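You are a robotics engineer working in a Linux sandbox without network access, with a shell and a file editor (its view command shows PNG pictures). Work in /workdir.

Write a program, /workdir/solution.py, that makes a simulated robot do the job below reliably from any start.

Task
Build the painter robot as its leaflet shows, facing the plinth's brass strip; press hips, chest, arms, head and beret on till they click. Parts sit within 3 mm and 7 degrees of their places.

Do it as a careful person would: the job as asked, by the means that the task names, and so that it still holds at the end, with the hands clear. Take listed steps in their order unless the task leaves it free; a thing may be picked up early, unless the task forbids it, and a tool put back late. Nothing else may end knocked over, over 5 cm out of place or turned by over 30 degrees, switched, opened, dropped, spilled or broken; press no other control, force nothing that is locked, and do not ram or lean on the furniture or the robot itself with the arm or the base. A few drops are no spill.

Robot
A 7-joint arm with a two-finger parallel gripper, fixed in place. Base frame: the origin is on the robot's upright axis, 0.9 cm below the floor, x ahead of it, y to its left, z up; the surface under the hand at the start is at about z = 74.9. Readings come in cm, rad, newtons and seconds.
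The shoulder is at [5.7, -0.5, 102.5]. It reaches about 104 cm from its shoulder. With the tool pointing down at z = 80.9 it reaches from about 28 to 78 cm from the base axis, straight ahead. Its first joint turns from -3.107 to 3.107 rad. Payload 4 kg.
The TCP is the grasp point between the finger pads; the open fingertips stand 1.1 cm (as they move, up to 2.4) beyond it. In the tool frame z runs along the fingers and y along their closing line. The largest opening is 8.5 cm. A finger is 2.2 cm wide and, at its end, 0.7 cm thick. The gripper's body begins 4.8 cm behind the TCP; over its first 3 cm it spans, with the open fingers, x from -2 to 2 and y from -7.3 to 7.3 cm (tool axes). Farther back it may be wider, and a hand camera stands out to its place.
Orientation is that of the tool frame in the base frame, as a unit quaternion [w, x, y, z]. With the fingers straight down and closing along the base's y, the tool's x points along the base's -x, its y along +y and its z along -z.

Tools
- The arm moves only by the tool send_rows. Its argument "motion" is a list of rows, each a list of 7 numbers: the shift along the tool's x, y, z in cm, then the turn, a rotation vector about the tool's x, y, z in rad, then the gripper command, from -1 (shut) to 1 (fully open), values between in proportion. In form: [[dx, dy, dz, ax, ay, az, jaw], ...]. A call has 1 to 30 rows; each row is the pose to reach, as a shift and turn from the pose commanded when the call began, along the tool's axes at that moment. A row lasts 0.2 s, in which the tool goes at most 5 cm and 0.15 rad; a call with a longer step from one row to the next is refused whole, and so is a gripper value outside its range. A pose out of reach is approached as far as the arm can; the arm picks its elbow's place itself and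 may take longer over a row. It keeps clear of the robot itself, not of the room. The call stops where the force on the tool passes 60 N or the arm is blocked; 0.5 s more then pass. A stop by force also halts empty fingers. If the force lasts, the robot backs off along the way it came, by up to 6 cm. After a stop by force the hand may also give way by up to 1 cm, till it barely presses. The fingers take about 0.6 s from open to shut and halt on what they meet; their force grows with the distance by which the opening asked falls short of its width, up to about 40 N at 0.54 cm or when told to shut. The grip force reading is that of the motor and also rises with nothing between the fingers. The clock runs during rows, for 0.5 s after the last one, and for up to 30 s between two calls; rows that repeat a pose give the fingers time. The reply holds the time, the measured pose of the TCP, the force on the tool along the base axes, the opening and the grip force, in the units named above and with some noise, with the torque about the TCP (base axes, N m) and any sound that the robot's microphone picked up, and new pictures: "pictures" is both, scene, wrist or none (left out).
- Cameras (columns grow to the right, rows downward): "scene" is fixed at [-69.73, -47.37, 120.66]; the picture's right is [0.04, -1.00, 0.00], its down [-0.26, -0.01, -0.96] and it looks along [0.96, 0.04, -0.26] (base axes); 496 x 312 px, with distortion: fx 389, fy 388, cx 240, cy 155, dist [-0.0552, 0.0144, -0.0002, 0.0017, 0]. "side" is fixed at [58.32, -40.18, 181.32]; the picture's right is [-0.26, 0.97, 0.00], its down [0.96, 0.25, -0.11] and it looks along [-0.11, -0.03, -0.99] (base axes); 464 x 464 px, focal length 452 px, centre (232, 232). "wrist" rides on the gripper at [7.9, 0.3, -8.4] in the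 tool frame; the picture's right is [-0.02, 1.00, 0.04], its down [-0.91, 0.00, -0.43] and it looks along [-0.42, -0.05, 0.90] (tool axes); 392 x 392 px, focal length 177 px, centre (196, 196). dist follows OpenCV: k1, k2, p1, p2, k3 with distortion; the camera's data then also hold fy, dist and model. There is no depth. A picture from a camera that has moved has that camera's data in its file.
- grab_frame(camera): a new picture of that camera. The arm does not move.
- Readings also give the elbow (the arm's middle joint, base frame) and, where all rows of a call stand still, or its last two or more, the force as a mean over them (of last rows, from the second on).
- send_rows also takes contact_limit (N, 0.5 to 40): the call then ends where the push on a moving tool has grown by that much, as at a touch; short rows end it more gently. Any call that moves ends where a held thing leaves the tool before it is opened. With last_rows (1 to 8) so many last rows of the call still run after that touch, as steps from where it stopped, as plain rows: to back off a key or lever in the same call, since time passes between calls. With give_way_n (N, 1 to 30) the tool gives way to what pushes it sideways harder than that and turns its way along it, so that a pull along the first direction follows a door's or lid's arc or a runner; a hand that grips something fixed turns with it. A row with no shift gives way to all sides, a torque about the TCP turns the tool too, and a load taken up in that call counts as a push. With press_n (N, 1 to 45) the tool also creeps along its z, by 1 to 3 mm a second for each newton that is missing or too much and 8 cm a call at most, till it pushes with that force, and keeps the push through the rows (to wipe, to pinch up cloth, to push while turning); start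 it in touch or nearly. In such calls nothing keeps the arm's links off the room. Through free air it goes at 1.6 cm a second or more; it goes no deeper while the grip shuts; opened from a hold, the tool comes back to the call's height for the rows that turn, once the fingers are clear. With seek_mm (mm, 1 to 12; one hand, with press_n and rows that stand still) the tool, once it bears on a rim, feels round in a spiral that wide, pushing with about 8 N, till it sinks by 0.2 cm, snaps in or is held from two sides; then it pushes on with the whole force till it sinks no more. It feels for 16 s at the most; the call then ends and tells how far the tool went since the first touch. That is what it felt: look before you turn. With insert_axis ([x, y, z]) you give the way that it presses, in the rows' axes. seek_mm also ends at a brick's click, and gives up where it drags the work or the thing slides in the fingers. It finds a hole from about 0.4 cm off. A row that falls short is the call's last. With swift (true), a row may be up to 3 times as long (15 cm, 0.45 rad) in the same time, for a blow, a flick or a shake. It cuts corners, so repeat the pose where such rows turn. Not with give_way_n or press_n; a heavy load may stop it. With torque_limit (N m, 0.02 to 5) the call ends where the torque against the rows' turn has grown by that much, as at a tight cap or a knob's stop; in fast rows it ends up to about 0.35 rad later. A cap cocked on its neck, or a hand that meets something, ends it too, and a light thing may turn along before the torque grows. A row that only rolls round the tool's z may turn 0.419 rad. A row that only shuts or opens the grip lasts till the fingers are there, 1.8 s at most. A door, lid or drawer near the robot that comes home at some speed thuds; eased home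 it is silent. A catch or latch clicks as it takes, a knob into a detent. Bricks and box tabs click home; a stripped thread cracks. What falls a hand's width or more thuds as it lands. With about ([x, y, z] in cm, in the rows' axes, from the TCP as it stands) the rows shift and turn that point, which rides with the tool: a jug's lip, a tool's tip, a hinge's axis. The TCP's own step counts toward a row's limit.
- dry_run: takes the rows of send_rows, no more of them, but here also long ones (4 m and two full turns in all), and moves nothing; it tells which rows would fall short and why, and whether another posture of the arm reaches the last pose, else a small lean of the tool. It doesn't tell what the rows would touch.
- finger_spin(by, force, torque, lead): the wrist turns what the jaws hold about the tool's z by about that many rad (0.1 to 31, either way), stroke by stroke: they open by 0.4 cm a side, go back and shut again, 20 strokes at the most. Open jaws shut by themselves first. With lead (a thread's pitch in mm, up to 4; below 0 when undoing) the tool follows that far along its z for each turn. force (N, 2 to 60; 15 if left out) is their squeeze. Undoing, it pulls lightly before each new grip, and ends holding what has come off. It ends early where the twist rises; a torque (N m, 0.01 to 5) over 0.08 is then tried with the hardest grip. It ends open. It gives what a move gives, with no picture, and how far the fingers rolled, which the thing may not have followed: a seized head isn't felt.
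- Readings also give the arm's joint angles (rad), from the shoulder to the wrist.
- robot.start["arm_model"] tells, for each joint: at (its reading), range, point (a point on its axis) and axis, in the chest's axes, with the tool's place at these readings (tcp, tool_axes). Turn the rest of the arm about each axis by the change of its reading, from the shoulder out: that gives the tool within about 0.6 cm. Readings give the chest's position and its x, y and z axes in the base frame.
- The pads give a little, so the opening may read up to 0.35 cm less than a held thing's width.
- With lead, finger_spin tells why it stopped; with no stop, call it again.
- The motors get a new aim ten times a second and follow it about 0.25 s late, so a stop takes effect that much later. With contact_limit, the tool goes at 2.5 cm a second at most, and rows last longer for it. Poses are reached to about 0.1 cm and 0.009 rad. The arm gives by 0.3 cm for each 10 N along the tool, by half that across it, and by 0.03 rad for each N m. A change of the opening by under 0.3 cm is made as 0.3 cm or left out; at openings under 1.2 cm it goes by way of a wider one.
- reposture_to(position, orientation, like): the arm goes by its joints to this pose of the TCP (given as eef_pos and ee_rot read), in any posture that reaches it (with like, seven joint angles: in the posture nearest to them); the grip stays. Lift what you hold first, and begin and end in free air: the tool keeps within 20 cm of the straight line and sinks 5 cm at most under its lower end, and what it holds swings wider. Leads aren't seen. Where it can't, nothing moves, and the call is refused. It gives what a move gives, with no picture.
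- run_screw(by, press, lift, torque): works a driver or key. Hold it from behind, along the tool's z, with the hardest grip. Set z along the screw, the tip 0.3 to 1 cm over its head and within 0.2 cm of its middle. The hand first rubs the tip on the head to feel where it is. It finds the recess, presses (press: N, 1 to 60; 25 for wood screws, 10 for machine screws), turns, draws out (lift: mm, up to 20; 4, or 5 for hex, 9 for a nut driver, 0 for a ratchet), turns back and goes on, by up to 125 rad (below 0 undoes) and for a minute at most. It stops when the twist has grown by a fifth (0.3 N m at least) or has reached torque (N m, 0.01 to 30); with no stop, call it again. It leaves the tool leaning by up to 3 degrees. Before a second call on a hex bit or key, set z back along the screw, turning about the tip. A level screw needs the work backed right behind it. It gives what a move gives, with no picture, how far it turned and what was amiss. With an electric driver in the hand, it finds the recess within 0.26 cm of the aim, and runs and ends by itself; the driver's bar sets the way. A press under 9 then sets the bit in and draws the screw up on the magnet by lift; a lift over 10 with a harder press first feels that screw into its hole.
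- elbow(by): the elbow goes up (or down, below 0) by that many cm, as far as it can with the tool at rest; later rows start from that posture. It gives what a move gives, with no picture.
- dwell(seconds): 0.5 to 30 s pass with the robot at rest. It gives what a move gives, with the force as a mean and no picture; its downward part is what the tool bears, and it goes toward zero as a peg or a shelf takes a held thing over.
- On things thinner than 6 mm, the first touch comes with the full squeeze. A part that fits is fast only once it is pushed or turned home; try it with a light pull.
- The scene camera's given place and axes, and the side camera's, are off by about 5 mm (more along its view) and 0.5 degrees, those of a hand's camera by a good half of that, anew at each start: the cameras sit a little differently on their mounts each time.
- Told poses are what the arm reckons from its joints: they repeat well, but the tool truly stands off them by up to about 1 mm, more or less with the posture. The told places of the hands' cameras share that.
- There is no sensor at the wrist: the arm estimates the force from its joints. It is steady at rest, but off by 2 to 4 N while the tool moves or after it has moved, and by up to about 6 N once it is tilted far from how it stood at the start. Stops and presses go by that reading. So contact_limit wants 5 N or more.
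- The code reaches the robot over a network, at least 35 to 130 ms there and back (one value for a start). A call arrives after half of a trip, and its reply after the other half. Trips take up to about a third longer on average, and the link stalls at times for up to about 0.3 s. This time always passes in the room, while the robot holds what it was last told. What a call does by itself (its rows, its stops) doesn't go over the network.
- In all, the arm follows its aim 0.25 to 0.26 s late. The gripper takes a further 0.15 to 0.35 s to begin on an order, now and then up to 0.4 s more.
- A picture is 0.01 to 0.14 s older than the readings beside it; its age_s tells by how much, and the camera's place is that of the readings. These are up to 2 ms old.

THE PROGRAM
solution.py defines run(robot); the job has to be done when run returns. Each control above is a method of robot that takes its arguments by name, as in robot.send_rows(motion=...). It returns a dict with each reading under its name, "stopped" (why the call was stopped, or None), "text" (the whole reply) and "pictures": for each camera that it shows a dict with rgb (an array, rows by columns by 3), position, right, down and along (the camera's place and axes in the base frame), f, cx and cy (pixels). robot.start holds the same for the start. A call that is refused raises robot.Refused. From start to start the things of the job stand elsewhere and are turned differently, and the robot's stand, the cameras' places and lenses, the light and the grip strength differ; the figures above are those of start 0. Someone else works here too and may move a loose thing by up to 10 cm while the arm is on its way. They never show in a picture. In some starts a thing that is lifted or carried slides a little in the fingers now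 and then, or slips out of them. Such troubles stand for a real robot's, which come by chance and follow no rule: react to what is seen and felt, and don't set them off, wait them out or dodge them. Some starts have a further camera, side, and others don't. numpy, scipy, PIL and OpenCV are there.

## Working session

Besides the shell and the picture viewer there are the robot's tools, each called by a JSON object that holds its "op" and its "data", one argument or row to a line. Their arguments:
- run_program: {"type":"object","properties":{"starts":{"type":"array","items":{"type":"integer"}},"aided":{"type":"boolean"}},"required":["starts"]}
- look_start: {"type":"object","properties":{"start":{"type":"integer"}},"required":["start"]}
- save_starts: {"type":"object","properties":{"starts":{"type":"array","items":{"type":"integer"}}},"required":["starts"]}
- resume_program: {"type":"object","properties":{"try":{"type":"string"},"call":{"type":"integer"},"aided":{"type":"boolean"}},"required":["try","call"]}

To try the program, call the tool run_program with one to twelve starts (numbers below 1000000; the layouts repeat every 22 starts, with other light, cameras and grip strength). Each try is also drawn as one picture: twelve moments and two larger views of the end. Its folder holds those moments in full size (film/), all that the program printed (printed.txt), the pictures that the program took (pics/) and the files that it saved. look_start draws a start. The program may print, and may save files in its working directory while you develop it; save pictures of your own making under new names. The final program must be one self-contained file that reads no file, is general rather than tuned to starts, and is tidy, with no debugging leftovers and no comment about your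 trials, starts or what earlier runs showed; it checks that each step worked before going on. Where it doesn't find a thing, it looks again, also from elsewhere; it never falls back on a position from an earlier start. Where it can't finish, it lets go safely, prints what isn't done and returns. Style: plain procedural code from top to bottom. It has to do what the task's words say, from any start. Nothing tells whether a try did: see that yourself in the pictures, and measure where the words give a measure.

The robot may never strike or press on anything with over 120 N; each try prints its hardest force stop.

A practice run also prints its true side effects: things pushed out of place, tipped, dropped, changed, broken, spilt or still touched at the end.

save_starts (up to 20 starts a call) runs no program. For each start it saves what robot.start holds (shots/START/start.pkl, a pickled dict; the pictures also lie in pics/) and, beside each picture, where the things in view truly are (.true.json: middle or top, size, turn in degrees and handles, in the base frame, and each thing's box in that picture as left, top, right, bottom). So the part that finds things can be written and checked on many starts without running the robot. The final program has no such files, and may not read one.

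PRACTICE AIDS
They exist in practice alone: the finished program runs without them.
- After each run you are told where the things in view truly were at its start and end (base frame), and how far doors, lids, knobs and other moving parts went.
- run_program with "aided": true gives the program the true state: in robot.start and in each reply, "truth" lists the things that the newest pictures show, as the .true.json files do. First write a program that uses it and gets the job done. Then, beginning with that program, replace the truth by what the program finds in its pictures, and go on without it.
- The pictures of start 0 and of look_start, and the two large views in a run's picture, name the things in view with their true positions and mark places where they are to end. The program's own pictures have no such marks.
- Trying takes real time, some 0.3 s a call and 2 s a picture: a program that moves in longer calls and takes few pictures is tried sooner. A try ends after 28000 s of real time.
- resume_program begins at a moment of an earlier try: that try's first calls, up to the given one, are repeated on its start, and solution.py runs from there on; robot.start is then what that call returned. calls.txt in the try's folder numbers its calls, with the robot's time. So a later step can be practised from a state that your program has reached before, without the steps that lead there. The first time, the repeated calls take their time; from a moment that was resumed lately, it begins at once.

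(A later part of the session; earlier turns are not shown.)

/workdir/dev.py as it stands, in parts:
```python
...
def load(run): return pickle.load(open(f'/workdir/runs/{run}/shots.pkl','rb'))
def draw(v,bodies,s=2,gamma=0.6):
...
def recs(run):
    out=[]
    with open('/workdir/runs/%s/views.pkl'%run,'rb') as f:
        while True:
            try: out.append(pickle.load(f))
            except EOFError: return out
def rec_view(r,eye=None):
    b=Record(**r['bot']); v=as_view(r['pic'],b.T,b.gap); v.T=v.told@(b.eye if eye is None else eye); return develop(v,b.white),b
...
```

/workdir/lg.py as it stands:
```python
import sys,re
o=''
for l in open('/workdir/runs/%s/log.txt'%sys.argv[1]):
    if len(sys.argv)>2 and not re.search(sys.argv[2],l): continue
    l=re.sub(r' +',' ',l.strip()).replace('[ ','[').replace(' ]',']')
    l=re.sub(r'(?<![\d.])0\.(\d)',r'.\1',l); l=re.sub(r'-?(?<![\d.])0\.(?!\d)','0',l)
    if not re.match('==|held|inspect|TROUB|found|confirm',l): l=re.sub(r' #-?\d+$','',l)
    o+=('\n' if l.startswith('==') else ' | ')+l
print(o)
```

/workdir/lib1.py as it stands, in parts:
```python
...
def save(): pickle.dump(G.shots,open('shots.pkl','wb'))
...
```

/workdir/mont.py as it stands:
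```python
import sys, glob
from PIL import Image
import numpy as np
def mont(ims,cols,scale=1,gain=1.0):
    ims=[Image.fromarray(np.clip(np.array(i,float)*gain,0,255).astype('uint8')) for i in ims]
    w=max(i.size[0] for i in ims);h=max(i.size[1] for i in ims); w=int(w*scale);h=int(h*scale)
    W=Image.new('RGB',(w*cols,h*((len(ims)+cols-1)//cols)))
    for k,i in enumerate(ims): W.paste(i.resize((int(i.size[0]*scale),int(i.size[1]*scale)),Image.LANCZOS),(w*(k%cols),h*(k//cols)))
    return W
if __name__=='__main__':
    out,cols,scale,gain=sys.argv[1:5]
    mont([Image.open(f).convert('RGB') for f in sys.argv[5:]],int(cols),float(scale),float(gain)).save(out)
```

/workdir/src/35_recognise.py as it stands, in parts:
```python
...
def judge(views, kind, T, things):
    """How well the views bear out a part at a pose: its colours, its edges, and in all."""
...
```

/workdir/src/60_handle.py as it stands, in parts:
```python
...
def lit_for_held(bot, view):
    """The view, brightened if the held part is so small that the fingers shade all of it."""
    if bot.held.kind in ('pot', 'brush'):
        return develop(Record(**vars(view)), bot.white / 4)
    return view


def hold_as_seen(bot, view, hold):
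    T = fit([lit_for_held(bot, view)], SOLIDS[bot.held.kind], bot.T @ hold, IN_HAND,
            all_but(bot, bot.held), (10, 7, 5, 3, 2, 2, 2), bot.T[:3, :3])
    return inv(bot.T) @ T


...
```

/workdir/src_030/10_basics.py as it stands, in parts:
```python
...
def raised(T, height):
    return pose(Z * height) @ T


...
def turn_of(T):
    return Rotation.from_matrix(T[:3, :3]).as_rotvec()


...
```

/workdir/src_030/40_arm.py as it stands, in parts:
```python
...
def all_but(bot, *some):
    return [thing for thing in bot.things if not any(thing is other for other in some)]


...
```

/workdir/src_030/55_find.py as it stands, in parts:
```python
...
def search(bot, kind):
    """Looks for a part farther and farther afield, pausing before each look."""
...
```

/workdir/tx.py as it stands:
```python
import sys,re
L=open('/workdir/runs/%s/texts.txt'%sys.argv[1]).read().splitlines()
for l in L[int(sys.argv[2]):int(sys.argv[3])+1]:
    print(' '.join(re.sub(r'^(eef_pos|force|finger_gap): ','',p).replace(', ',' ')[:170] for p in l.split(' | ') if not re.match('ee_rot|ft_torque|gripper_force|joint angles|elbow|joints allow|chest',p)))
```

View /workdir/pics/m.png

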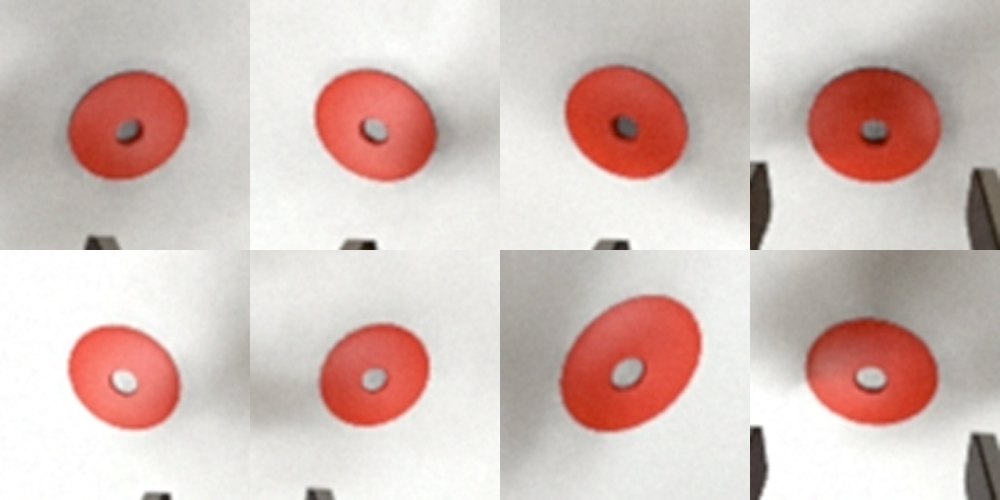

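```bash
cd /workdir && cat x1.py; echo ------; cat x2.py; echo -----; cat solution.py | head -60; cat src/25_colour.py; cat ed.py
```

```text
def run(robot):
    bot = Record(robot=robot, shoulder=np.add(robot.start['chest position'], (6, 0, 0)),
                 table=73.0, eye=np.eye(4), white=np.full(3, 160), things=[], built={},
                 last_seen={}, failed_grips=[], clutter=np.zeros((0, 3)), held=None, jaw=1.0,
                 clicked=False, unclicked=[])
    take_in(bot, robot.start); bot.aim=bot.T
    for by in (30,30):
        a=bot.T
        command(bot,robot.elbow,by=by); print(bot.joints,(inv(a)@bot.T)[:3,3].round(2),turn_of(inv(a)@bot.T).round(3),bot.text[:12],bot.stopped,bot.text[-240:-100])
    follow(bot,[raised(bot.aim,1)]); print((inv(bot.aim)@bot.T)[:3,3].round(2))
------

def run(robot):
    bot = Record(robot=robot, shoulder=np.add(robot.start['chest position'], (6, 0, 0)), table=TOLD_SURFACE, held=None, jaw=1.0, clicked=False, things=[], clutter=np.zeros((0,3)))
    take_in(bot, robot.start); bot.aim=bot.T
    f=open('dry.txt','w')
    print(list(robot.start['pictures']), [p['position'] for p in robot.start['pictures'].values()], file=f)
    for radius,height,lean in ((46,33,0.2),(58,33,0.25),(35,3,0),(50,3,0),(70,3,0)):
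      travel(bot, perch(bot,0,46,33,0.2))
      for sgn in (1,-1):
        steps=[inv(bot.aim)@perch(bot,a,radius,height,lean) for a in sgn*np.arange(30)*0.1]
        rows=[[*map(float,S[:3,3]),*map(float,turn_of(S)),1.0] for S in steps]
        try: print(radius,height,sgn,robot.dry_run(motion=rows)['text'][:500].replace('\n',' '),file=f,flush=True)
        except Exception as e: print(radius,sgn,e,file=f,flush=True)
-----
def run(robot):
    def show(tag,r):
        t=[t for t in r['truth'] if 'beret' in t['name']]
        print(tag,r['time'],r['eef_pos'][2],r['force'],[(x['centre'],x['tilt']) for x in t],r['stopped'],[l for l in r['text'].splitlines() if 'heard' in l])
    j=6.1/4.25-1
    show('up',robot.send_rows(motion=[[0,0,-0.25,0,0,0,j]],pictures='wrist'))
    for k in range(4):
        show('side',robot.send_rows(motion=[[0,0.25,0,0,0,0,j]],pictures='wrist'))
    show('back',robot.send_rows(motion=[[0,-0.4,0,0,0,0,j]],pictures='wrist'))
    for z in (0,3,3,5):
        show('up',robot.send_rows(motion=[[0,0,-z/2,0,0,0,j],[0,0,-z,0,0,0,j]],pictures='wrist'))
        robot.dwell(seconds=8)
        show('wait',robot.send_rows(motion=[[0,0,0,0,0,0,j]],pictures='wrist'))

# ---------------------------------------------------------------- colours

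# Hue, its leeway (degrees), least and most saturation, least brightness; the table is white.
PAINTS = {RED: (4, 16, 0.42, 2, 0.2), BLUE: (223, 18, 0.3, 2, 0.1), TEAL: (180, 19, 0.3, 2, 0.1),
          ORANGE: (36, 12, 0.54, 2, 0.35), YELLOW: (49, 10, 0.52, 2, 0.5),
          PURPLE: (283, 24, 0.4, 2, 0.15), CREAM: (45, 22, 0.09, 0.62, 0.4),
          WOOD: (38, 12, 0.2, 0.8, 0.45), BRASS: (41, 15, 0.4, 2, 0.15)}


def ramp(value, middle, width):
    return np.clip((value - middle) / width + 0.5, 0, 1)


def develop(view, white):
    """Adds to a view how much each pixel looks like each paint, from 0 to 255."""
    balanced = (view.rgb / white).astype(np.float32)
    hue, saturation, value = cv2.split(cv2.cvtColor(balanced, cv2.COLOR_RGB2HSV))
    like = np.zeros((HAND + 1,) + hue.shape, np.float32)
    paling = 1 - 0.5 * np.clip(value - 0.6, 0, 0.5)
    for colour, (middle, leeway, least, most, darkest) in PAINTS.items():
        least, most = least * paling if colour in (ORANGE, YELLOW) else least, most * paling
        like[colour] = (ramp(abs(wrap(hue - middle, 360)), leeway, -8)
                        * ramp(saturation, least, 0.04 + 0.3 * least)
                        * ramp(saturation, most, -0.15) * ramp(value, darkest, 0.1)
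                        * ramp(saturation * value, np.minimum(least, 0.15), 0.08))
    like[BLACK] = ramp(value, 0.55, -0.4) * ramp(saturation * value, 0.17, -0.1)
    like[HOLE] = ramp(value, 0.7, -0.4)
    like[STEEL] = ramp(saturation, 0.45, -0.2)
    view.shade, view.like = balanced, np.round(255 * like).astype(np.uint8)
    return view


def roughness(view, size):
    """How much the colour changes round each pixel."""
    soft = np.log(cv2.GaussianBlur(view.shade, (0, 0), 1.2) + 0.1)
    return cv2.morphologyEx(soft, cv2.MORPH_GRADIENT, np.ones((size, size))).max(2)


def mute_backdrop(view):
    """Keeps wide, plain areas that run out of the picture from passing for the warm paints."""
    warm = [CREAM, WOOD, ORANGE, YELLOW, BRASS]
    smooth = ndimage.binary_opening((roughness(view, 3) < 0.05) & (view.like[warm].max(0) > 40))
    seeds = ndimage.binary_erosion(smooth, iterations=8)
    seeds[20:-20, 20:-20] = False
    backdrop = ndimage.binary_dilation(ndimage.binary_propagation(seeds, mask=smooth), iterations=3)
    view.like[warm] *= ~backdrop
def sub(p,a,b):
    p='/workdir/src/'+p; s=open(p).read(); assert a in s,(p,a); open(p,'w').write(s.replace(a,b))
def cut(p,a,b,new):
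    p='/workdir/src/'+p; s=open(p).read(); i=s.index(a); j=s.index(b,i) if b else len(s); open(p,'w').write(s[:i]+new+s[j:])
```

```bash
cd /workdir && cat > solution.py <<'E'
def run(robot):
    def show(tag,r):
        t=[t for t in r['truth'] if 'beret' in t['name']]
        print(tag,round(r['time']),r['eef_pos'][2],r['finger_gap'],[(x['centre'],x['tilt']) for x in t],r['stopped'] or '',[l for l in r['text'].splitlines() if 'heard' in l] or '')
    for g in (5.6,5.3,5.0,4.7):
        r=robot.send_rows(motion=[[0,0,0,0,0,0,g/4.25-1]],pictures='wrist')
    show('shut',r)
    j=1
    show('open',robot.send_rows(motion=[[0,0,0,0,0,0,j]],pictures='wrist'))
    for z in (3,4,8,8):
        show('up',robot.send_rows(motion=[[0,0,-z/2,0,0,0,j],[0,0,-z,0,0,0,j]],pictures='wrist'))
        robot.dwell(seconds=20)
        show('wait',robot.send_rows(motion=[[0,0,0,0,0,0,j]],pictures='wrist'))
E
```

```text
(no output)
```

{"op": "resume_program", "data": {
  "try": "030_start113",
  "call": 572,
  "aided": true
}}

```text
start 113: the program ran to its end; ended at 1164 s after 17 calls; force stops 0; side effects: none; picture: runs/035_start113/film.png
truly, at the start (base frame, cm): maquette plinth middle [60.5, 12.2, 78.6], turned -21.0 degrees; robot boot middle [64.7, 0.2, 74.6], turned -129.0 degrees; robot leg middle [46.7, 20.1, 75.7], turned -46.0 degrees; robot boot middle [75.1, 5.4, 74.6], turned 79.0 degrees; robot leg middle [52.4, -5.0, 75.7], turned 17.0 degrees; ribbed waist ring middle [26.4, 31.1, 74.2], turned 69.0 degrees; robot collar middle [62.2, -6.2, 73.9], turned -137.0 degrees; tiny paint pot middle [47.2, 40.2, 74.6], turned 60.0 degrees; tiny paintbrush middle [39.3, 21.2, 77.6], turned -111.0 degrees; robot hip block middle [55.5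, 42.4, 75.2], turned -11.0 degrees; robot chest middle [66.6, 22.9, 75.5], turned 129.0 degrees; robot arm with a fist middle [47.9, 1.3, 74.4], turned -13.0 degrees; robot arm with a flat hand middle [70.2, -9.6, 74.4], turned 109.0 degrees; robot head middle [76.2, 15.7, 75.8], turned 110.0 degrees; robot beret middle [84.4, -2.0, 74.5], turned 44.0 degrees; brush stand middle [39.3, 21.2, 74.4], turned 131.0 degrees
truly, at the end (base frame, cm): maquette plinth middle [60.5, 12.2, 78.6], turned -21.0 degrees; robot boot middle [62.1, 10.9, 76.8], turned -18.0 degrees; robot leg middle [58.8, 13.2, 80.3], turned -99.0 degrees; robot boot middle [58.5, 12.2, 76.8], turned -20.0 degrees; robot leg middle [62.4, 11.8, 80.3], turned 1.0 degrees; ribbed waist ring middle [60.6, 12.4, 85.8], turned -56.0 degrees; robot collar middle [60.5, 12.5, 92.3], turned -167.0 degrees; tiny paint pot middle [47.2, 40.2, 74.6], turned 60.0 degrees; tiny paintbrush middle [39.3, 21.2, 77.6], turned -111.0 degrees; robot hip block middle [60.6, 12.5, 85.2], turned -21.0 degrees; robot chest middle [60.6, 12.5, 90.3], turned -22.0 degrees; robot arm with a fist middle [55.6, 11.5, 90.8], turned -21.0 degrees; robot arm with a flat hand middle [63.5, 8.1, 90.8], turned -22.0 degrees; robot head middle [60.6, 12.5, 95.4], turned -22.0 degrees; robot beret middle [63.0, -10.6, 74.5], turned -51.0 degrees; mini lamp middle [96.8, -20.7, 75.6], turned -2.0 degrees
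shut 1073 75.59 5.04 [([63.0, -10.6, 74.5], 158)] stopped in row 1: the held thing left the tool; the commanded pose is now the measured one 
open 1075 75.59 8.52 [([63.0, -10.6, 74.5], 158)]  
up 1076 78.44 8.52 [([63.0, -10.6, 74.5], 158)]  
wait 1097 78.45 8.52 [([63.0, -10.6, 74.5], 158)]  
up 1098 82.46 8.52 [([63.0, -10.6, 74.5], 158)]  
wait 1120 82.45 8.52 [([63.0, -10.6, 74.5], 158)]  
up 1121 90.53 8.52 [([63.0, -10.6, 74.5], 158)]  
wait 1142 90.46 8.52 [([63.0, -10.6, 74.5], 158)]  
up 1143 98.45 8.52 [([63.0, -10.6, 74.5], 158)]  
wait 1164 98.41 8.52 [([63.0, -10.6, 74.5], 158)]
```

```bash
cd /workdir && python - <<'E'
import glob,re,collections,numpy as np
Q=collections.defaultdict(list); B=collections.Counter(); N=collections.Counter()
for f in sorted(glob.glob('runs/02[56]_*/log.txt')+glob.glob('runs/030_*/log.txt')):
    first=False
    for l in open(f):
        if l.startswith('=='): name=l.split()[1:-2]
        if 'gripped' in l:
            first=True; N[' '.join(name) if 'name' in dir() else '']+=1
            if re.search(r'bias \[ ?-?0\. +-?0\. +-?0\.\]',l): print(f,l.strip())
        m=re.match(r'\s+held \[.*?\] \[.*?\] ([\d.]+) (\w+)',l)
        if m and first: Q[m[2]].append((float(m[1]),f[5:17])); first=False
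for k,v in Q.items(): v.sort(); print(k,len(v),v[:3],v[len(v)//2][0])
E
python lg.py 030_start114 | grep -n "TROUBLE the arm" | cut -c1-1500; python lg.py 030_start129 | grep -n "TROUBLE the arm" | cut -c1-1500
```

```text
runs/025_start47/log.txt gripped 5.21 [-0.09  0.04  0.04] bias [-0.  0.  0.] [-0.001  0.006 -0.001] #96
runs/025_start62/log.txt gripped 1.61 [ 0.02 -0.   -0.03] bias [ 0. -0.  0.] [ 0.     0.001 -0.001] #98
runs/025_start66/log.txt gripped 6.99 [-0.06  0.01 -0.01] bias [ 0. -0. -0.] [ 0.001  0.004 -0.001] #68
runs/025_start66/log.txt gripped 1.0 [0.01 0.02 0.01] bias [ 0.  0. -0.] [-0.001 -0.001  0.   ] #84
runs/025_start82/log.txt gripped 4.61 [ 0.06 -0.    0.03] bias [-0.  0. -0.] [-0.001 -0.001 -0.   ] #62
runs/025_start82/log.txt gripped 4.89 [-0.03 -0.02  0.01] bias [ 0. -0.  0.] [-0.002  0.009  0.005] #84
runs/025_start82/log.txt gripped 4.2 [-0.   -0.03 -0.02] bias [-0.  0. -0.] [-0.003  0.001  0.001] #136
runs/030_start110/log.txt gripped 4.6 [-0.05  0.02  0.03] bias [-0.  0. -0.] [-0.    -0.001 -0.001] #57
runs/030_start112/log.txt gripped 3.61 [-0.01  0.01  0.03] bias [-0. -0. -0.] [ 0.    -0.003  0.001] #68
runs/030_start113/log.txt gripped 5.28 [0.04 0.   0.03] bias [0. 0. 0.] [-0.  0.  0.] #169
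runs/030_start117/log.txt gripped 1.6 [-0.01 -0.04 -0.01] bias [-0. -0.  0.] [-0.001  0.003 -0.001] #118
runs/030_start127/log.txt gripped 1.0 [ 0.04 -0.03 -0.01] bias [ 0. -0. -0.] [-0.    -0.001 -0.001] #74
boot 70 [(0.52, '025_start82/'), (0.52, '026_start102'), (0.63, '025_start85/')] 0.7
leg 66 [(0.16, '025_start53/'), (0.17, '025_start53/'), (0.19, '026_start108')] 0.44
hips 55 [(0.44, '030_start131'), (0.54, '030_start110'), (0.54, '030_start112')] 0.69
ring 30 [(0.47, '030_start127'), (0.6, '030_start118'), (0.64, '030_start125')] 0.81
chest 82 [(0.36, '030_start118'), (0.43, '030_start119'), (0.44, '030_start125')] 0.69
fist 33 [(0.46, '030_start131'), (0.48, '030_start118'), (0.48, '030_start125')] 0.6
palm 33 [(0.23, '026_start104'), (0.34, '030_start110'), (0.38, '025_start66/')] 0.49
collar 30 [(0.37, '025_start53/'), (0.42, '030_start119'), (0.45, '026_start104')] 0.64
head 32 [(0.22, '030_start113'), (0.27, '030_start125'), (0.33, '026_start100')] 0.48
beret 32 [(0.0, '030_start113'), (0.48, '030_start119'), (0.51, '026_start108')] 0.67
pot 32 [(0.01, '030_start117'), (0.03, '025_start49/'), (0.03, '026_start89/')] 0.1
brush 32 [(0.01, '030_start114'), (0.02, '026_start100'), (0.02, '026_start108')] 0.05
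17:== brush 1078.4 #161 | round [73. -6. 78.] [] [] | found brush q.46 .83 .0 .27 #164 | plan True 1.3 .6 tilts .0 .0 | confirm [-.15 -.07 0] .92 .62 #165 | gripped 1.32 [-.03 .02 -.04] bias [.08 .01 -.14] [.003 .009 0] | figure [-.06 -.04] -.005 | Q .51 2.6 | carrier [.03 .01 0] fist q.70 | held [.46 0 .1] [.005 .1 -.001] .01 brush q.46 #167 | touch True .02 [.07 -.11] [2.5 -1.5 1.1] | figure [-.02 .06] .006 | Q .52 2.5 | carrier [0 -.02 0] fist q.70 | held [.03 -.01 -.15] [.002 .039 0] .0 brush q.46 #168 | off [-.12 -.07 .59] [-.004 .005 .003] [-.344 .675 .583 1.213 -.38 1.45 -.272] | off [.14 -.07 -.26] [-.001 .002 -.003] [-.384 .71 .569 1.129 -.394 1.534 -.262] | off [.01 .14 -.24] [.002 .003 0] [-.384 .705 .569 1.14 -.394 1.529 -.258] | off [.12 .19 -.42] [-.003 .006 0] [-.384 .707 .571 1.133 -.391 1.534 -.264] | TROUBLE the arm did not reach a pose [49. -31. 24.3] #168 | held [.55 .01 .32] [-.002 .042 0] .09 brush q.46 #169 | figure [-.17 -1.4] .15 | figure [.25 .18] -.094 | Q .55 9.9 | figure [.04 .05] -.017 | Q .62 12.8
6:== hips 351.2 #57 | round [49. -58. 75.] [] [] | found hips q.81 .93 1.57 1.8 #60 | plan False 1.0 14.6 tilts .0 .0 | confirm [0 .03 0] .95 .83 #61 | gripped .97 [.03 -.01 -.07] bias [-.01 0 -.01] [-.001 .022 .001] | held [.02 -.01 0] [0 -.004 -.001] .68 hips q.81 #63 | off [.04 .07 -.87] [.001 -.003 -.002] [-.909 1.049 -.054 1.019 .058 1.077 1.056] | off [.03 .06 -.87] [-.002 .004 -.002] [-.913 1.044 -.058 1.03 .054 1.065 1.058] | off [.04 .07 -.86] [-.003 -.004 0] [-.906 1.049 -.052 1.019 .058 1.075 1.052] | TROUBLE the arm did not reach a pose [46.5 -49.6 4.4] #63 | held [0 0 .01] [0 -.002 0] .67 hips q.81 #64
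```

```bash
cd /workdir && export OMP_NUM_THREADS=1 && python - <<'E'
from dev import *
from PIL import Image
rows=[]
for run,ids in (('030_start114',(166,167,168,169)),('030_start129',(62,63,64,65))):
    R=recs(run); row=[]
    for i in ids:
        v,b=rec_view(R[i]); print(R[i]['call'],end=' ')
        im=draw(v,[(SOLIDS[b.held.kind],b.T@b.hold)] if b.held and i==ids[0] else [],2,0.5)
        row.append(im[200:620,190:590] if '114' in run else cv2.resize(im,(400,420)))
    rows.append(np.hstack(row))
Image.fromarray(np.vstack(rows)).save('pics/m.png')
E
python lg.py 030_start129 | sed -n 7,9p | cut -c1-700;  python lg.py 030_start114 | sed -n 18p | cut -c1-900
```

```text
584 587 591 601 183 186 194 201 == hips 417.6 #67 | round [47. -42. 75.] [] [] | found hips q.80 .94 .0 -.01 #70 | plan True 3.6 1.8 tilts .0 .0 | confirm [-.02 -.01 0] .94 .82 #71 | gripped 3.59 [.03 -.02 .01] bias [-.04 .01 .04] [-.001 -.008 0] | figure [-.02 .03] .001 | Q .48 2.0 | carrier [.02 .01 0] plinth q.55 | held [0 0 -.01] [0 -.001 0] .64 hips q.80 #73 | touch False .95 [-.02 -.09] [.2 -.9 1.6] | down True .09 [.7 -.6 2.] | heard: snap | press 49 [0 -.03 -.1] [-6.9 4. 26.9] True | figure [-.02 -.01] -.006 | Q .54 5.9 | inspect [-.02 .02 -.06] [0 .001 .004] .96 hips q.79 #75
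== waist ring 478.2 #75 | round [40. -57. 74.] [] [] | found ring q.80 .99 .0 .01 #78 | plan True 3.35 3.4 tilts .0 .0 | confirm [.03 -.01 0] 1.0 .69 #79 | gripped 3.4 [.08 -.01 .02] bias [.05 -.01 -.1] [0 .035 0] | figure [-.02 -.04] -.002 | Q .6 2.5 | carrier [.02 .01 0] hips q.80 | held [-.01 0 .02] [0 .002 0] .79 ring q.80 #81 | touch False .94 [-.01 -.06] [-.4 .1 2.2] | down True -.04 [-.1 .4 2.8] | figure [.01 .05] .005 | Q .58 7.2 | inspect [.03 .06 -.01] [-.002 .001 .039] .89 ring q.80 #83
== chest 530.8 #83 | round [69. -25. 75.] [] [] | found chest q.81 .95 1.57 2.1 #86 | plan False 5.2 15.9 tilts .0 .0 | confirm [0 -.02 0] .94 .73 #87 | gripped 5.21 [-.03 -.02 -.02] bias [0 0 .03] [.002 0 -.001] | held [.01 0 0] [0 -.001 .001] .75 chest q.81 #89
== brush 1167.5 #175 | round [59. -3. 79.] [] [] | round [63. -3. 74.] [] [] | found brush q.65 .88 1.56 .67 #181 | plan False 1.3 15.8 tilts .01 .01 | confirm [.01 -.03 0] .91 .71 #182 | gripped 1.27 [.05 .01 .03] bias [.24 .01 -.16] [0 .039 .001] | held [-.02 0 0] [0 .001 0] .37 brush q.65 #184
```

View /workdir/pics/m.png

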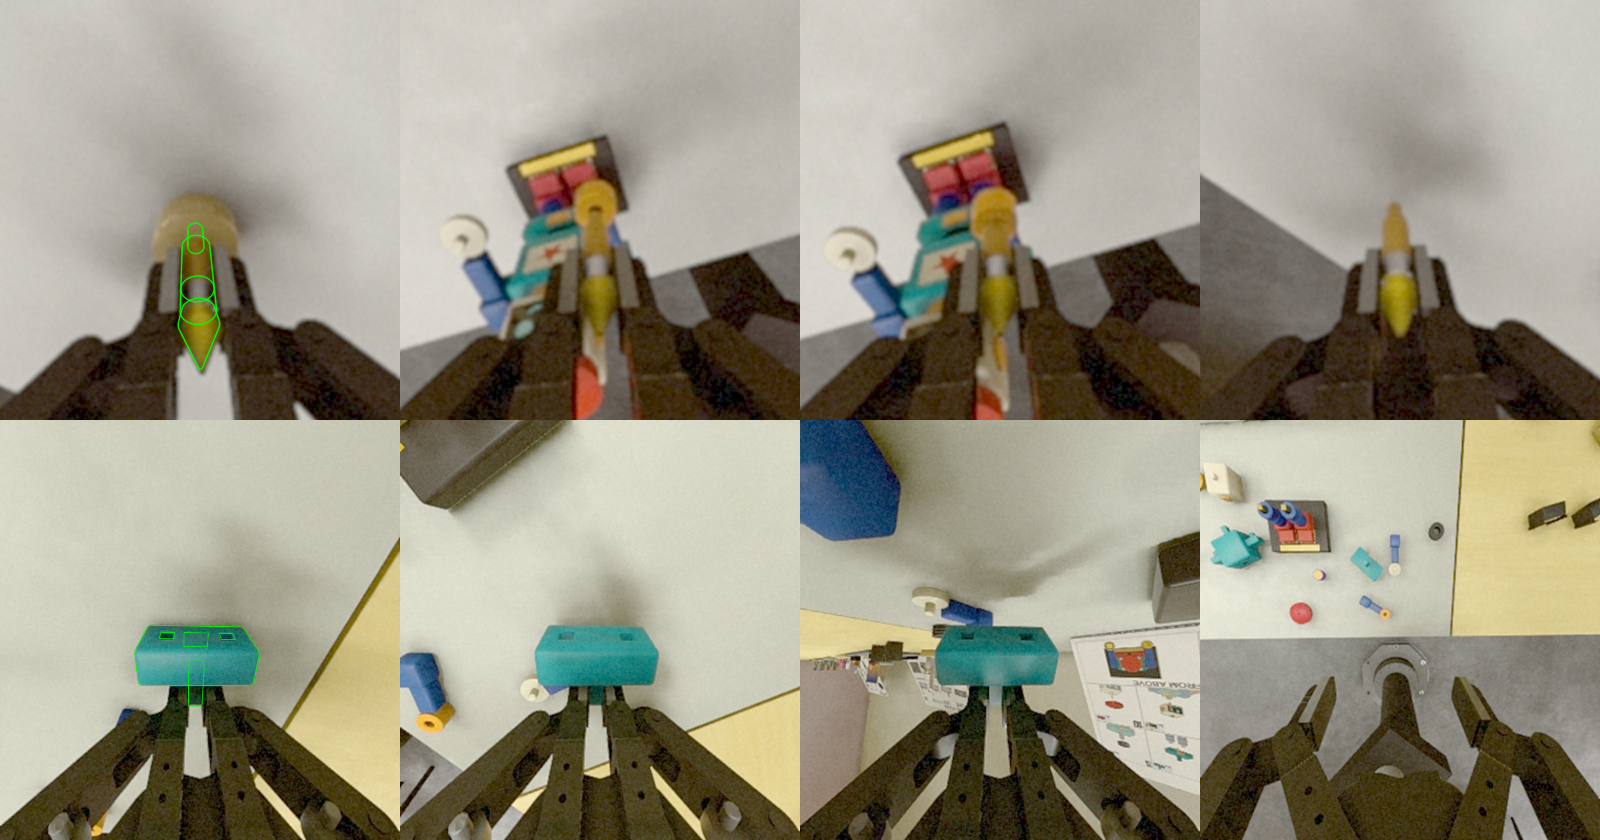

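```bash
cd /workdir && python tx.py 030_start114 585 600 | cut -c1-230
```

```text
585 time: 1111.1 [49.01 -30.56 98.94] [1.2 0.1 2.1] 1.32
586 time: 1111.9 [49.02 -30.56 98.94] [1.2 0.0 2.0] mean force: [1.25 -0.01 1.86] 1.32
587 time: 1113.1 [48.98 -30.71 97.8] [1.7 -0.3 5.5] 1.32
588 time: 1115.1 [49.07 -30.76 97.04] [1.5 -2.6 1.2] 1.32 stopped in row 7: the force on the tool changed by as much as was asked; the commanded pose now lies on the row's line as far along as the tool got
589 time: 1116.7 [49.07 -30.74 97.02] [2.5 -1.5 1.1] 1.32 stopped in row 5: the force on the tool changed by as much as was asked; the commanded pose now lies on the row's line as far along as the tool got
590 time: 1117.6 [49.08 -30.72 97.03] [2.2 -2.4 1.1] mean force: [2.37 -2.01 1.17] 1.32
591 time: 1118.6 [48.99 -30.46 97.25] [2.0 0.0 -13.9] 1.32
592 time: 1119.4 [49.01 -30.83 97.78] [2.0 2.5 -15.6] 1.32
593 time: 1120.2 [49.24 -30.94 97.81] [1.0 1.3 -12.0] 1.32
594 time: 1121.1 [49.0 -30.9 97.81] [0.4 -1.6 -7.2] 1.32
595 time: 1121.9 [49.0 -31.04 97.98] [-0.9 -4.2 -2.1] 1.32
596 time: 1123.2 [49.15 -30.69 98.97] [0.6 -0.1 -0.6] 1.32
597 time: 1125.0 [49.16 -30.89 110.43] [0.4 0.1 -0.8] 1.32
598 time: 1127.8 [43.43 -26.78 109.73] [1.4 -0.8 0.7] 1.32
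599 time: 1131.7 [59.02 -2.86 81.19] [0.1 1.1 2.8] 1.32
600 time: 1132.5 [59.0 -2.91 81.22] [0.1 1.0 2.5] mean force: [0.16 1.01 2.5] 1.32
```

```bash
cd /workdir; cat slips.py | head -20; grep -h "held \[" runs/02[356]_*/log.txt runs/030_*/log.txt | python -c "
import sys,re,numpy as np
for l in sys.stdin:
    m=re.match(r'\s+held \[(.*?)\] \[(.*?)\] (.*)',l)
    a=np.array(m[1].split(),float); b=np.array(m[2].split(),float)
    if np.linalg.norm(a)>0.25: print(a[[0,2]],b[1],m[3].split()[1],end='; ')
"
```

```text
import glob,re,sys
for f in sorted(sum([glob.glob('runs/%s_start*/texts.txt'%r) for r in sys.argv[1:]],[])):
    L=open(f).read().splitlines()
    g=lambda l,k:re.search(k+r': ([^|]*)',l).group(1).strip()
    for i,l in enumerate(L):
        if 'left the tool' in l:
            j=i-1
            while float(g(L[j],'gripper_force'))>15: j-=1
            z0=eval(g(L[j+1],'eef_pos')); p=eval(g(l,'eef_pos'))
            print(f[5:16].replace('_start',' '),'w',g(L[i-1],'finger_gap'),'F',g(L[i-1],'gripper_force'),'t+%.1f'%(float(g(l,'time'))-float(g(L[j+1],'time'))),'call+%d'%(i-j-1),'up %.1f side %.1f'%(p[2]-z0[2],((p[0]-z0[0])**2+(p[1]-z0[1])**2)**.5))
[-0.16  0.26] 0.013 leg; [0.09 0.41] 0.052 fist; [0.16 0.31] -0.009 chest; [0.13 0.26] -0.042 hips; [0.06 0.39] -0.011 boot; [0.09 0.25] 0.051 fist; [0.09 0.25] -0.069 palm; [0.07 0.4 ] 0.016 hips; [0.01 0.65] -0.002 chest; [ 0.04 -0.29] -0.025 leg; [ 0.07 -0.24] -0.027 leg; [0.12 0.3 ] 0.064 palm; [-0.13  0.29] 0.023 pot; [-0.4  0.3] -0.015 ring; [0.24 0.53] 0.087 chest; [-0.05 -0.32] -0.008 ring; [-0.14  0.33] 0.018 hips; [ 0.23 -0.16] 0.095 brush; [-0.12  0.58] 0.042 hips; [-0.22  0.19] -0.017 brush; [-0.17  0.22] 0.012 leg; [0.18 0.81] 0.112 leg; [-0.15  0.31] 0.012 leg; [ 0.17 -0.34] -0.013 pot; [0.01 0.45] -0.011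 hips; [0.07 0.24] 0.051 palm; [0.   0.26] 0.002 head; [-0.01 -0.37] -0.001 ring; [0.1  0.82] -0.07 chest; [0.46 0.1 ] 0.1 brush; [0.55 0.32] 0.042 brush; [-0.03 -0.25] 0.008 leg; 
```

```bash
cd /workdir && export OMP_NUM_THREADS=1 && cat > t10.py <<'E'
from dev import *
from multiprocessing import Pool
def one(run):
    R=recs(run); out=[]
    for i,r in enumerate(R):
        b=r['bot']
        if b.get('held') and b['held'].kind!='plinth' and R[i-1]['bot'].get('held') and not R[i-2]['bot'].get('held'):
            v,b=rec_view(r); res=[]
            h0=inv(b.sight_error)@b.hold
            for d in (0,0.5,1.0):
                h=hold_as_seen(b,v,inv(b.T)@raised(b.T@h0,-d))
                q=judge([lit_for_held(b,v)],b.held.kind,b.T@h,all_but(b,b.held)).quality
                res.append((q,(b.sight_error@h-b.hold)[:3,3],turn_of(h@inv(h0))[1]))
            out.append((run,i,b.held.kind,res))
    return out
if __name__=='__main__':
    runs=[p.split('/')[1] for r in ('023','025','026','030') for p in sorted(_g.glob('runs/%s_*/views.pkl'%r))]
    with Pool(8) as p: A=sum(p.map(one,runs),[])
    pickle.dump(A,open('multi.pkl','wb'))
E
nproc; time python t10.py && python - <<'E'
import pickle,numpy as np
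np.set_printoptions(precision=2,suppress=True)
A=pickle.load(open('/workdir/multi.pkl','rb')); print(len(A))
for run,i,k,res in A:
    b=max(res,key=lambda r:r[0])
    if np.linalg.norm(b[1]-res[0][1])>0.2: print(run,i,k,'|'.join('%.2f %s %.2f'%(q,d[[0,2]],p) for q,d,p in (res[0],b)))
E
```

```text
1Traceback (most recent call last):
  File "/workdir/t10.py", line 17, in <module>
    runs=[p.split('/')[1] for r in ('023','025','026','030') for p in sorted(_g.glob('runs/%s_*/views.pkl'%r))]
                                                                             ^^
NameError: name '_g' is not defined

real	0m0.339s
user	0m0.301s
sys	0m0.032s
```

```bash
cd /workdir && export OMP_NUM_THREADS=1 && sed -i 's/_g.glob/glob.glob/; s/^from multi/import glob\nfrom multi/; s/Pool(8)/Pool(3)/' t10.py && time python t10.py && python - <<'E'
import pickle,numpy as np
np.set_printoptions(precision=2,suppress=True)
A=pickle.load(open('/workdir/multi.pkl','rb')); print(len(A))
for run,i,k,res in A:
    b=max(res,key=lambda r:r[0])
    if np.linalg.norm(b[1]-res[0][1])>0.2: print(run,i,k,'|'.join('%.2f %s %.2f'%(q,d[[0,2]],p) for q,d,p in (res[0],b)))
E
```

```text
674
023_start48 172 brush 0.41 [0.01 0.02] -0.06|0.41 [-0.   0.5] 0.02
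023_start52 169 brush 0.25 [-0.1   0.09] -0.02|0.31 [-0.19  0.3 ] 0.00
023_start53 66 leg 0.18 [0.06 0.03] 0.01|0.22 [-0.07  0.34] 0.03
023_start61 52 leg 0.20 [ 0.04 -0.29] -0.02|0.21 [-0.18  0.24] 0.01
023_start77 57 leg 0.29 [-0.09  0.09] 0.00|0.29 [-0.19  0.31] 0.01
023_start77 65 leg 0.27 [-0.03  0.01] -0.01|0.29 [-0.23  0.36] 0.01
023_start77 161 beret 0.74 [-0.1   0.08] -0.02|0.75 [-0.25  0.27] -0.10
025_start47 171 brush 0.23 [-0.06 -0.01] -0.01|0.25 [-0.24  0.43] 0.02
025_start49 175 brush 0.24 [ 0.06 -0.07] 0.00|0.33 [-0.17  0.35] 0.03
025_start53 84 leg 0.16 [0.01 0.04] 0.00|0.20 [-0.4  0.8] -0.09
025_start53 92 leg 0.18 [ 0.04 -0.06] 0.01|0.22 [-0.46  0.85] -0.05
025_start62 143 pot 0.32 [-0.12  0.11] -0.00|0.35 [-0.24  0.33] 0.01
025_start62 151 brush 0.36 [ 0.06 -0.15] -0.01|0.36 [-0.1   0.24] 0.02
025_start66 157 brush 0.38 [ 0.22 -0.2 ] 0.02|0.39 [0.09 0.1 ] 0.04
025_start85 105 fist 0.69 [-0.11  0.2 ] -0.03|0.70 [-0.23  0.37] -0.05
026_start100 169 brush 0.32 [-0.01 -0.14] -0.03|0.37 [-0.12  0.16] 0.00
026_start101 157 brush 0.46 [ 0.09 -0.04] 0.02|0.46 [-0.03  0.19] 0.03
026_start108 84 leg 0.25 [-0.03  0.11] -0.01|0.27 [-0.44  0.78] -0.10
026_start108 92 leg 0.18 [ 0.01 -0.03] -0.01|0.22 [-0.43  0.79] -0.06
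026_start108 183 brush 0.21 [-0.2  -0.04] -0.05|0.21 [-0.3   0.23] -0.02
026_start108 192 pot 0.50 [-0.04  0.06] -0.01|0.51 [-0.15  0.23] 0.00
026_start89 160 brush 0.35 [-0.   -0.16] -0.03|0.36 [-0.19  0.2 ] -0.01
026_start94 191 brush 0.25 [ 0.01 -0.03] -0.01|0.26 [-0.13  0.33] 0.01
026_start98 127 palm 0.62 [-0.03  0.06] -0.00|0.64 [-0.06  0.41] 0.05
026_start98 167 brush 0.52 [-0.03  0.02] -0.00|0.55 [-0.14  0.34] 0.03
026_start99 148 brush 0.25 [ 0.06 -0.1 ] -0.02|0.29 [-0.44  0.96] 0.04
030_start110 202 brush 0.24 [-0.03 -0.04] -0.02|0.24 [-0.16  0.26] 0.00
030_start110 210 pot 0.52 [ 0.   -0.03] -0.01|0.53 [-0.09  0.15] 0.00
030_start112 144 brush 0.21 [-0.05 -0.08] -0.03|0.25 [-0.22  0.37] 0.00
030_start113 53 leg 0.32 [ 0.03 -0.1 ] -0.01|0.32 [-0.07  0.12] 0.01
030_start113 75 hips 0.60 [-0.06  0.02] -0.02|0.63 [-0.32  0.33] -0.12
030_start113 170 beret 0.00 [0.05 0.04] 0.01|0.00 [0.01 0.51] 0.00
030_start114 167 brush 0.06 [0.46 0.1 ] 0.10|0.46 [0.18 1.04] -0.02
030_start115 136 collar 0.62 [-0.01  0.09] -0.03|0.66 [-0.18  0.34] -0.07
030_start117 154 brush 0.30 [ 0.   -0.08] -0.02|0.34 [-0.07  0.25] 0.02
real	0m39.385s
user	1m10.574s
sys	0m3.230s
```

```bash
cd /workdir && export OMP_NUM_THREADS=1 && sed "s/R\[i-1\]\['bot'\].get('held') and not R\[i-2\]/not R[i-1]/; s/for d in (0,0.5,1.0)/for d in (0,)/; s/multi.pkl/multi0.pkl/; s/h0=inv(b.sight_error)@b.hold/h0=b.hold; b.sight_error=np.eye(4)/; s/\.quality$//; s/res.append((q,/res.append(((q.quality,q.colours),/" t10.py > t11.py && python t11.py && python - <<'E'
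import pickle,numpy as np,collections
for f in ('multi0','multi'):
    A=pickle.load(open('/workdir/%s.pkl'%f,'rb')); Q=collections.defaultdict(list)
    for run,i,k,res in A: Q[k].append(np.atleast_1d(res[0][0]))
    print({k:np.sort(v,axis=0)[:2].T.round(2).tolist() for k,v in Q.items()})
E
```

```text
{'boot': [[0.41, 0.47], [0.78, 0.8]], 'leg': [[0.11, 0.13], [0.43, 0.46]], 'hips': [[0.09, 0.15], [0.34, 0.44]], 'ring': [[0.09, 0.31], [0.99, 0.99]], 'chest': [[0.22, 0.25], [0.49, 0.52]], 'fist': [[0.47, 0.48], [0.65, 0.67]], 'palm': [[0.23, 0.28], [0.51, 0.56]], 'collar': [[0.39, 0.46], [0.73, 0.75]], 'head': [[0.18, 0.19], [0.35, 0.38]], 'beret': [[0.0, 0.59], [0.27, 0.87]], 'pot': [[0.33, 0.38], [0.52, 0.67]], 'brush': [[0.31, 0.38], [0.69, 0.76]]}
{'boot': [[0.54, 0.54]], 'leg': [[0.16, 0.18]], 'hips': [[0.39, 0.51]], 'ring': [[0.54, 0.6]], 'chest': [[0.27, 0.39]], 'fist': [[0.48, 0.48]], 'palm': [[0.29, 0.43]], 'collar': [[0.4, 0.46]], 'head': [[0.28, 0.3]], 'beret': [[0.0, 0.56]], 'pot': [[0.31, 0.31]], 'brush': [[0.06, 0.21]]}
```

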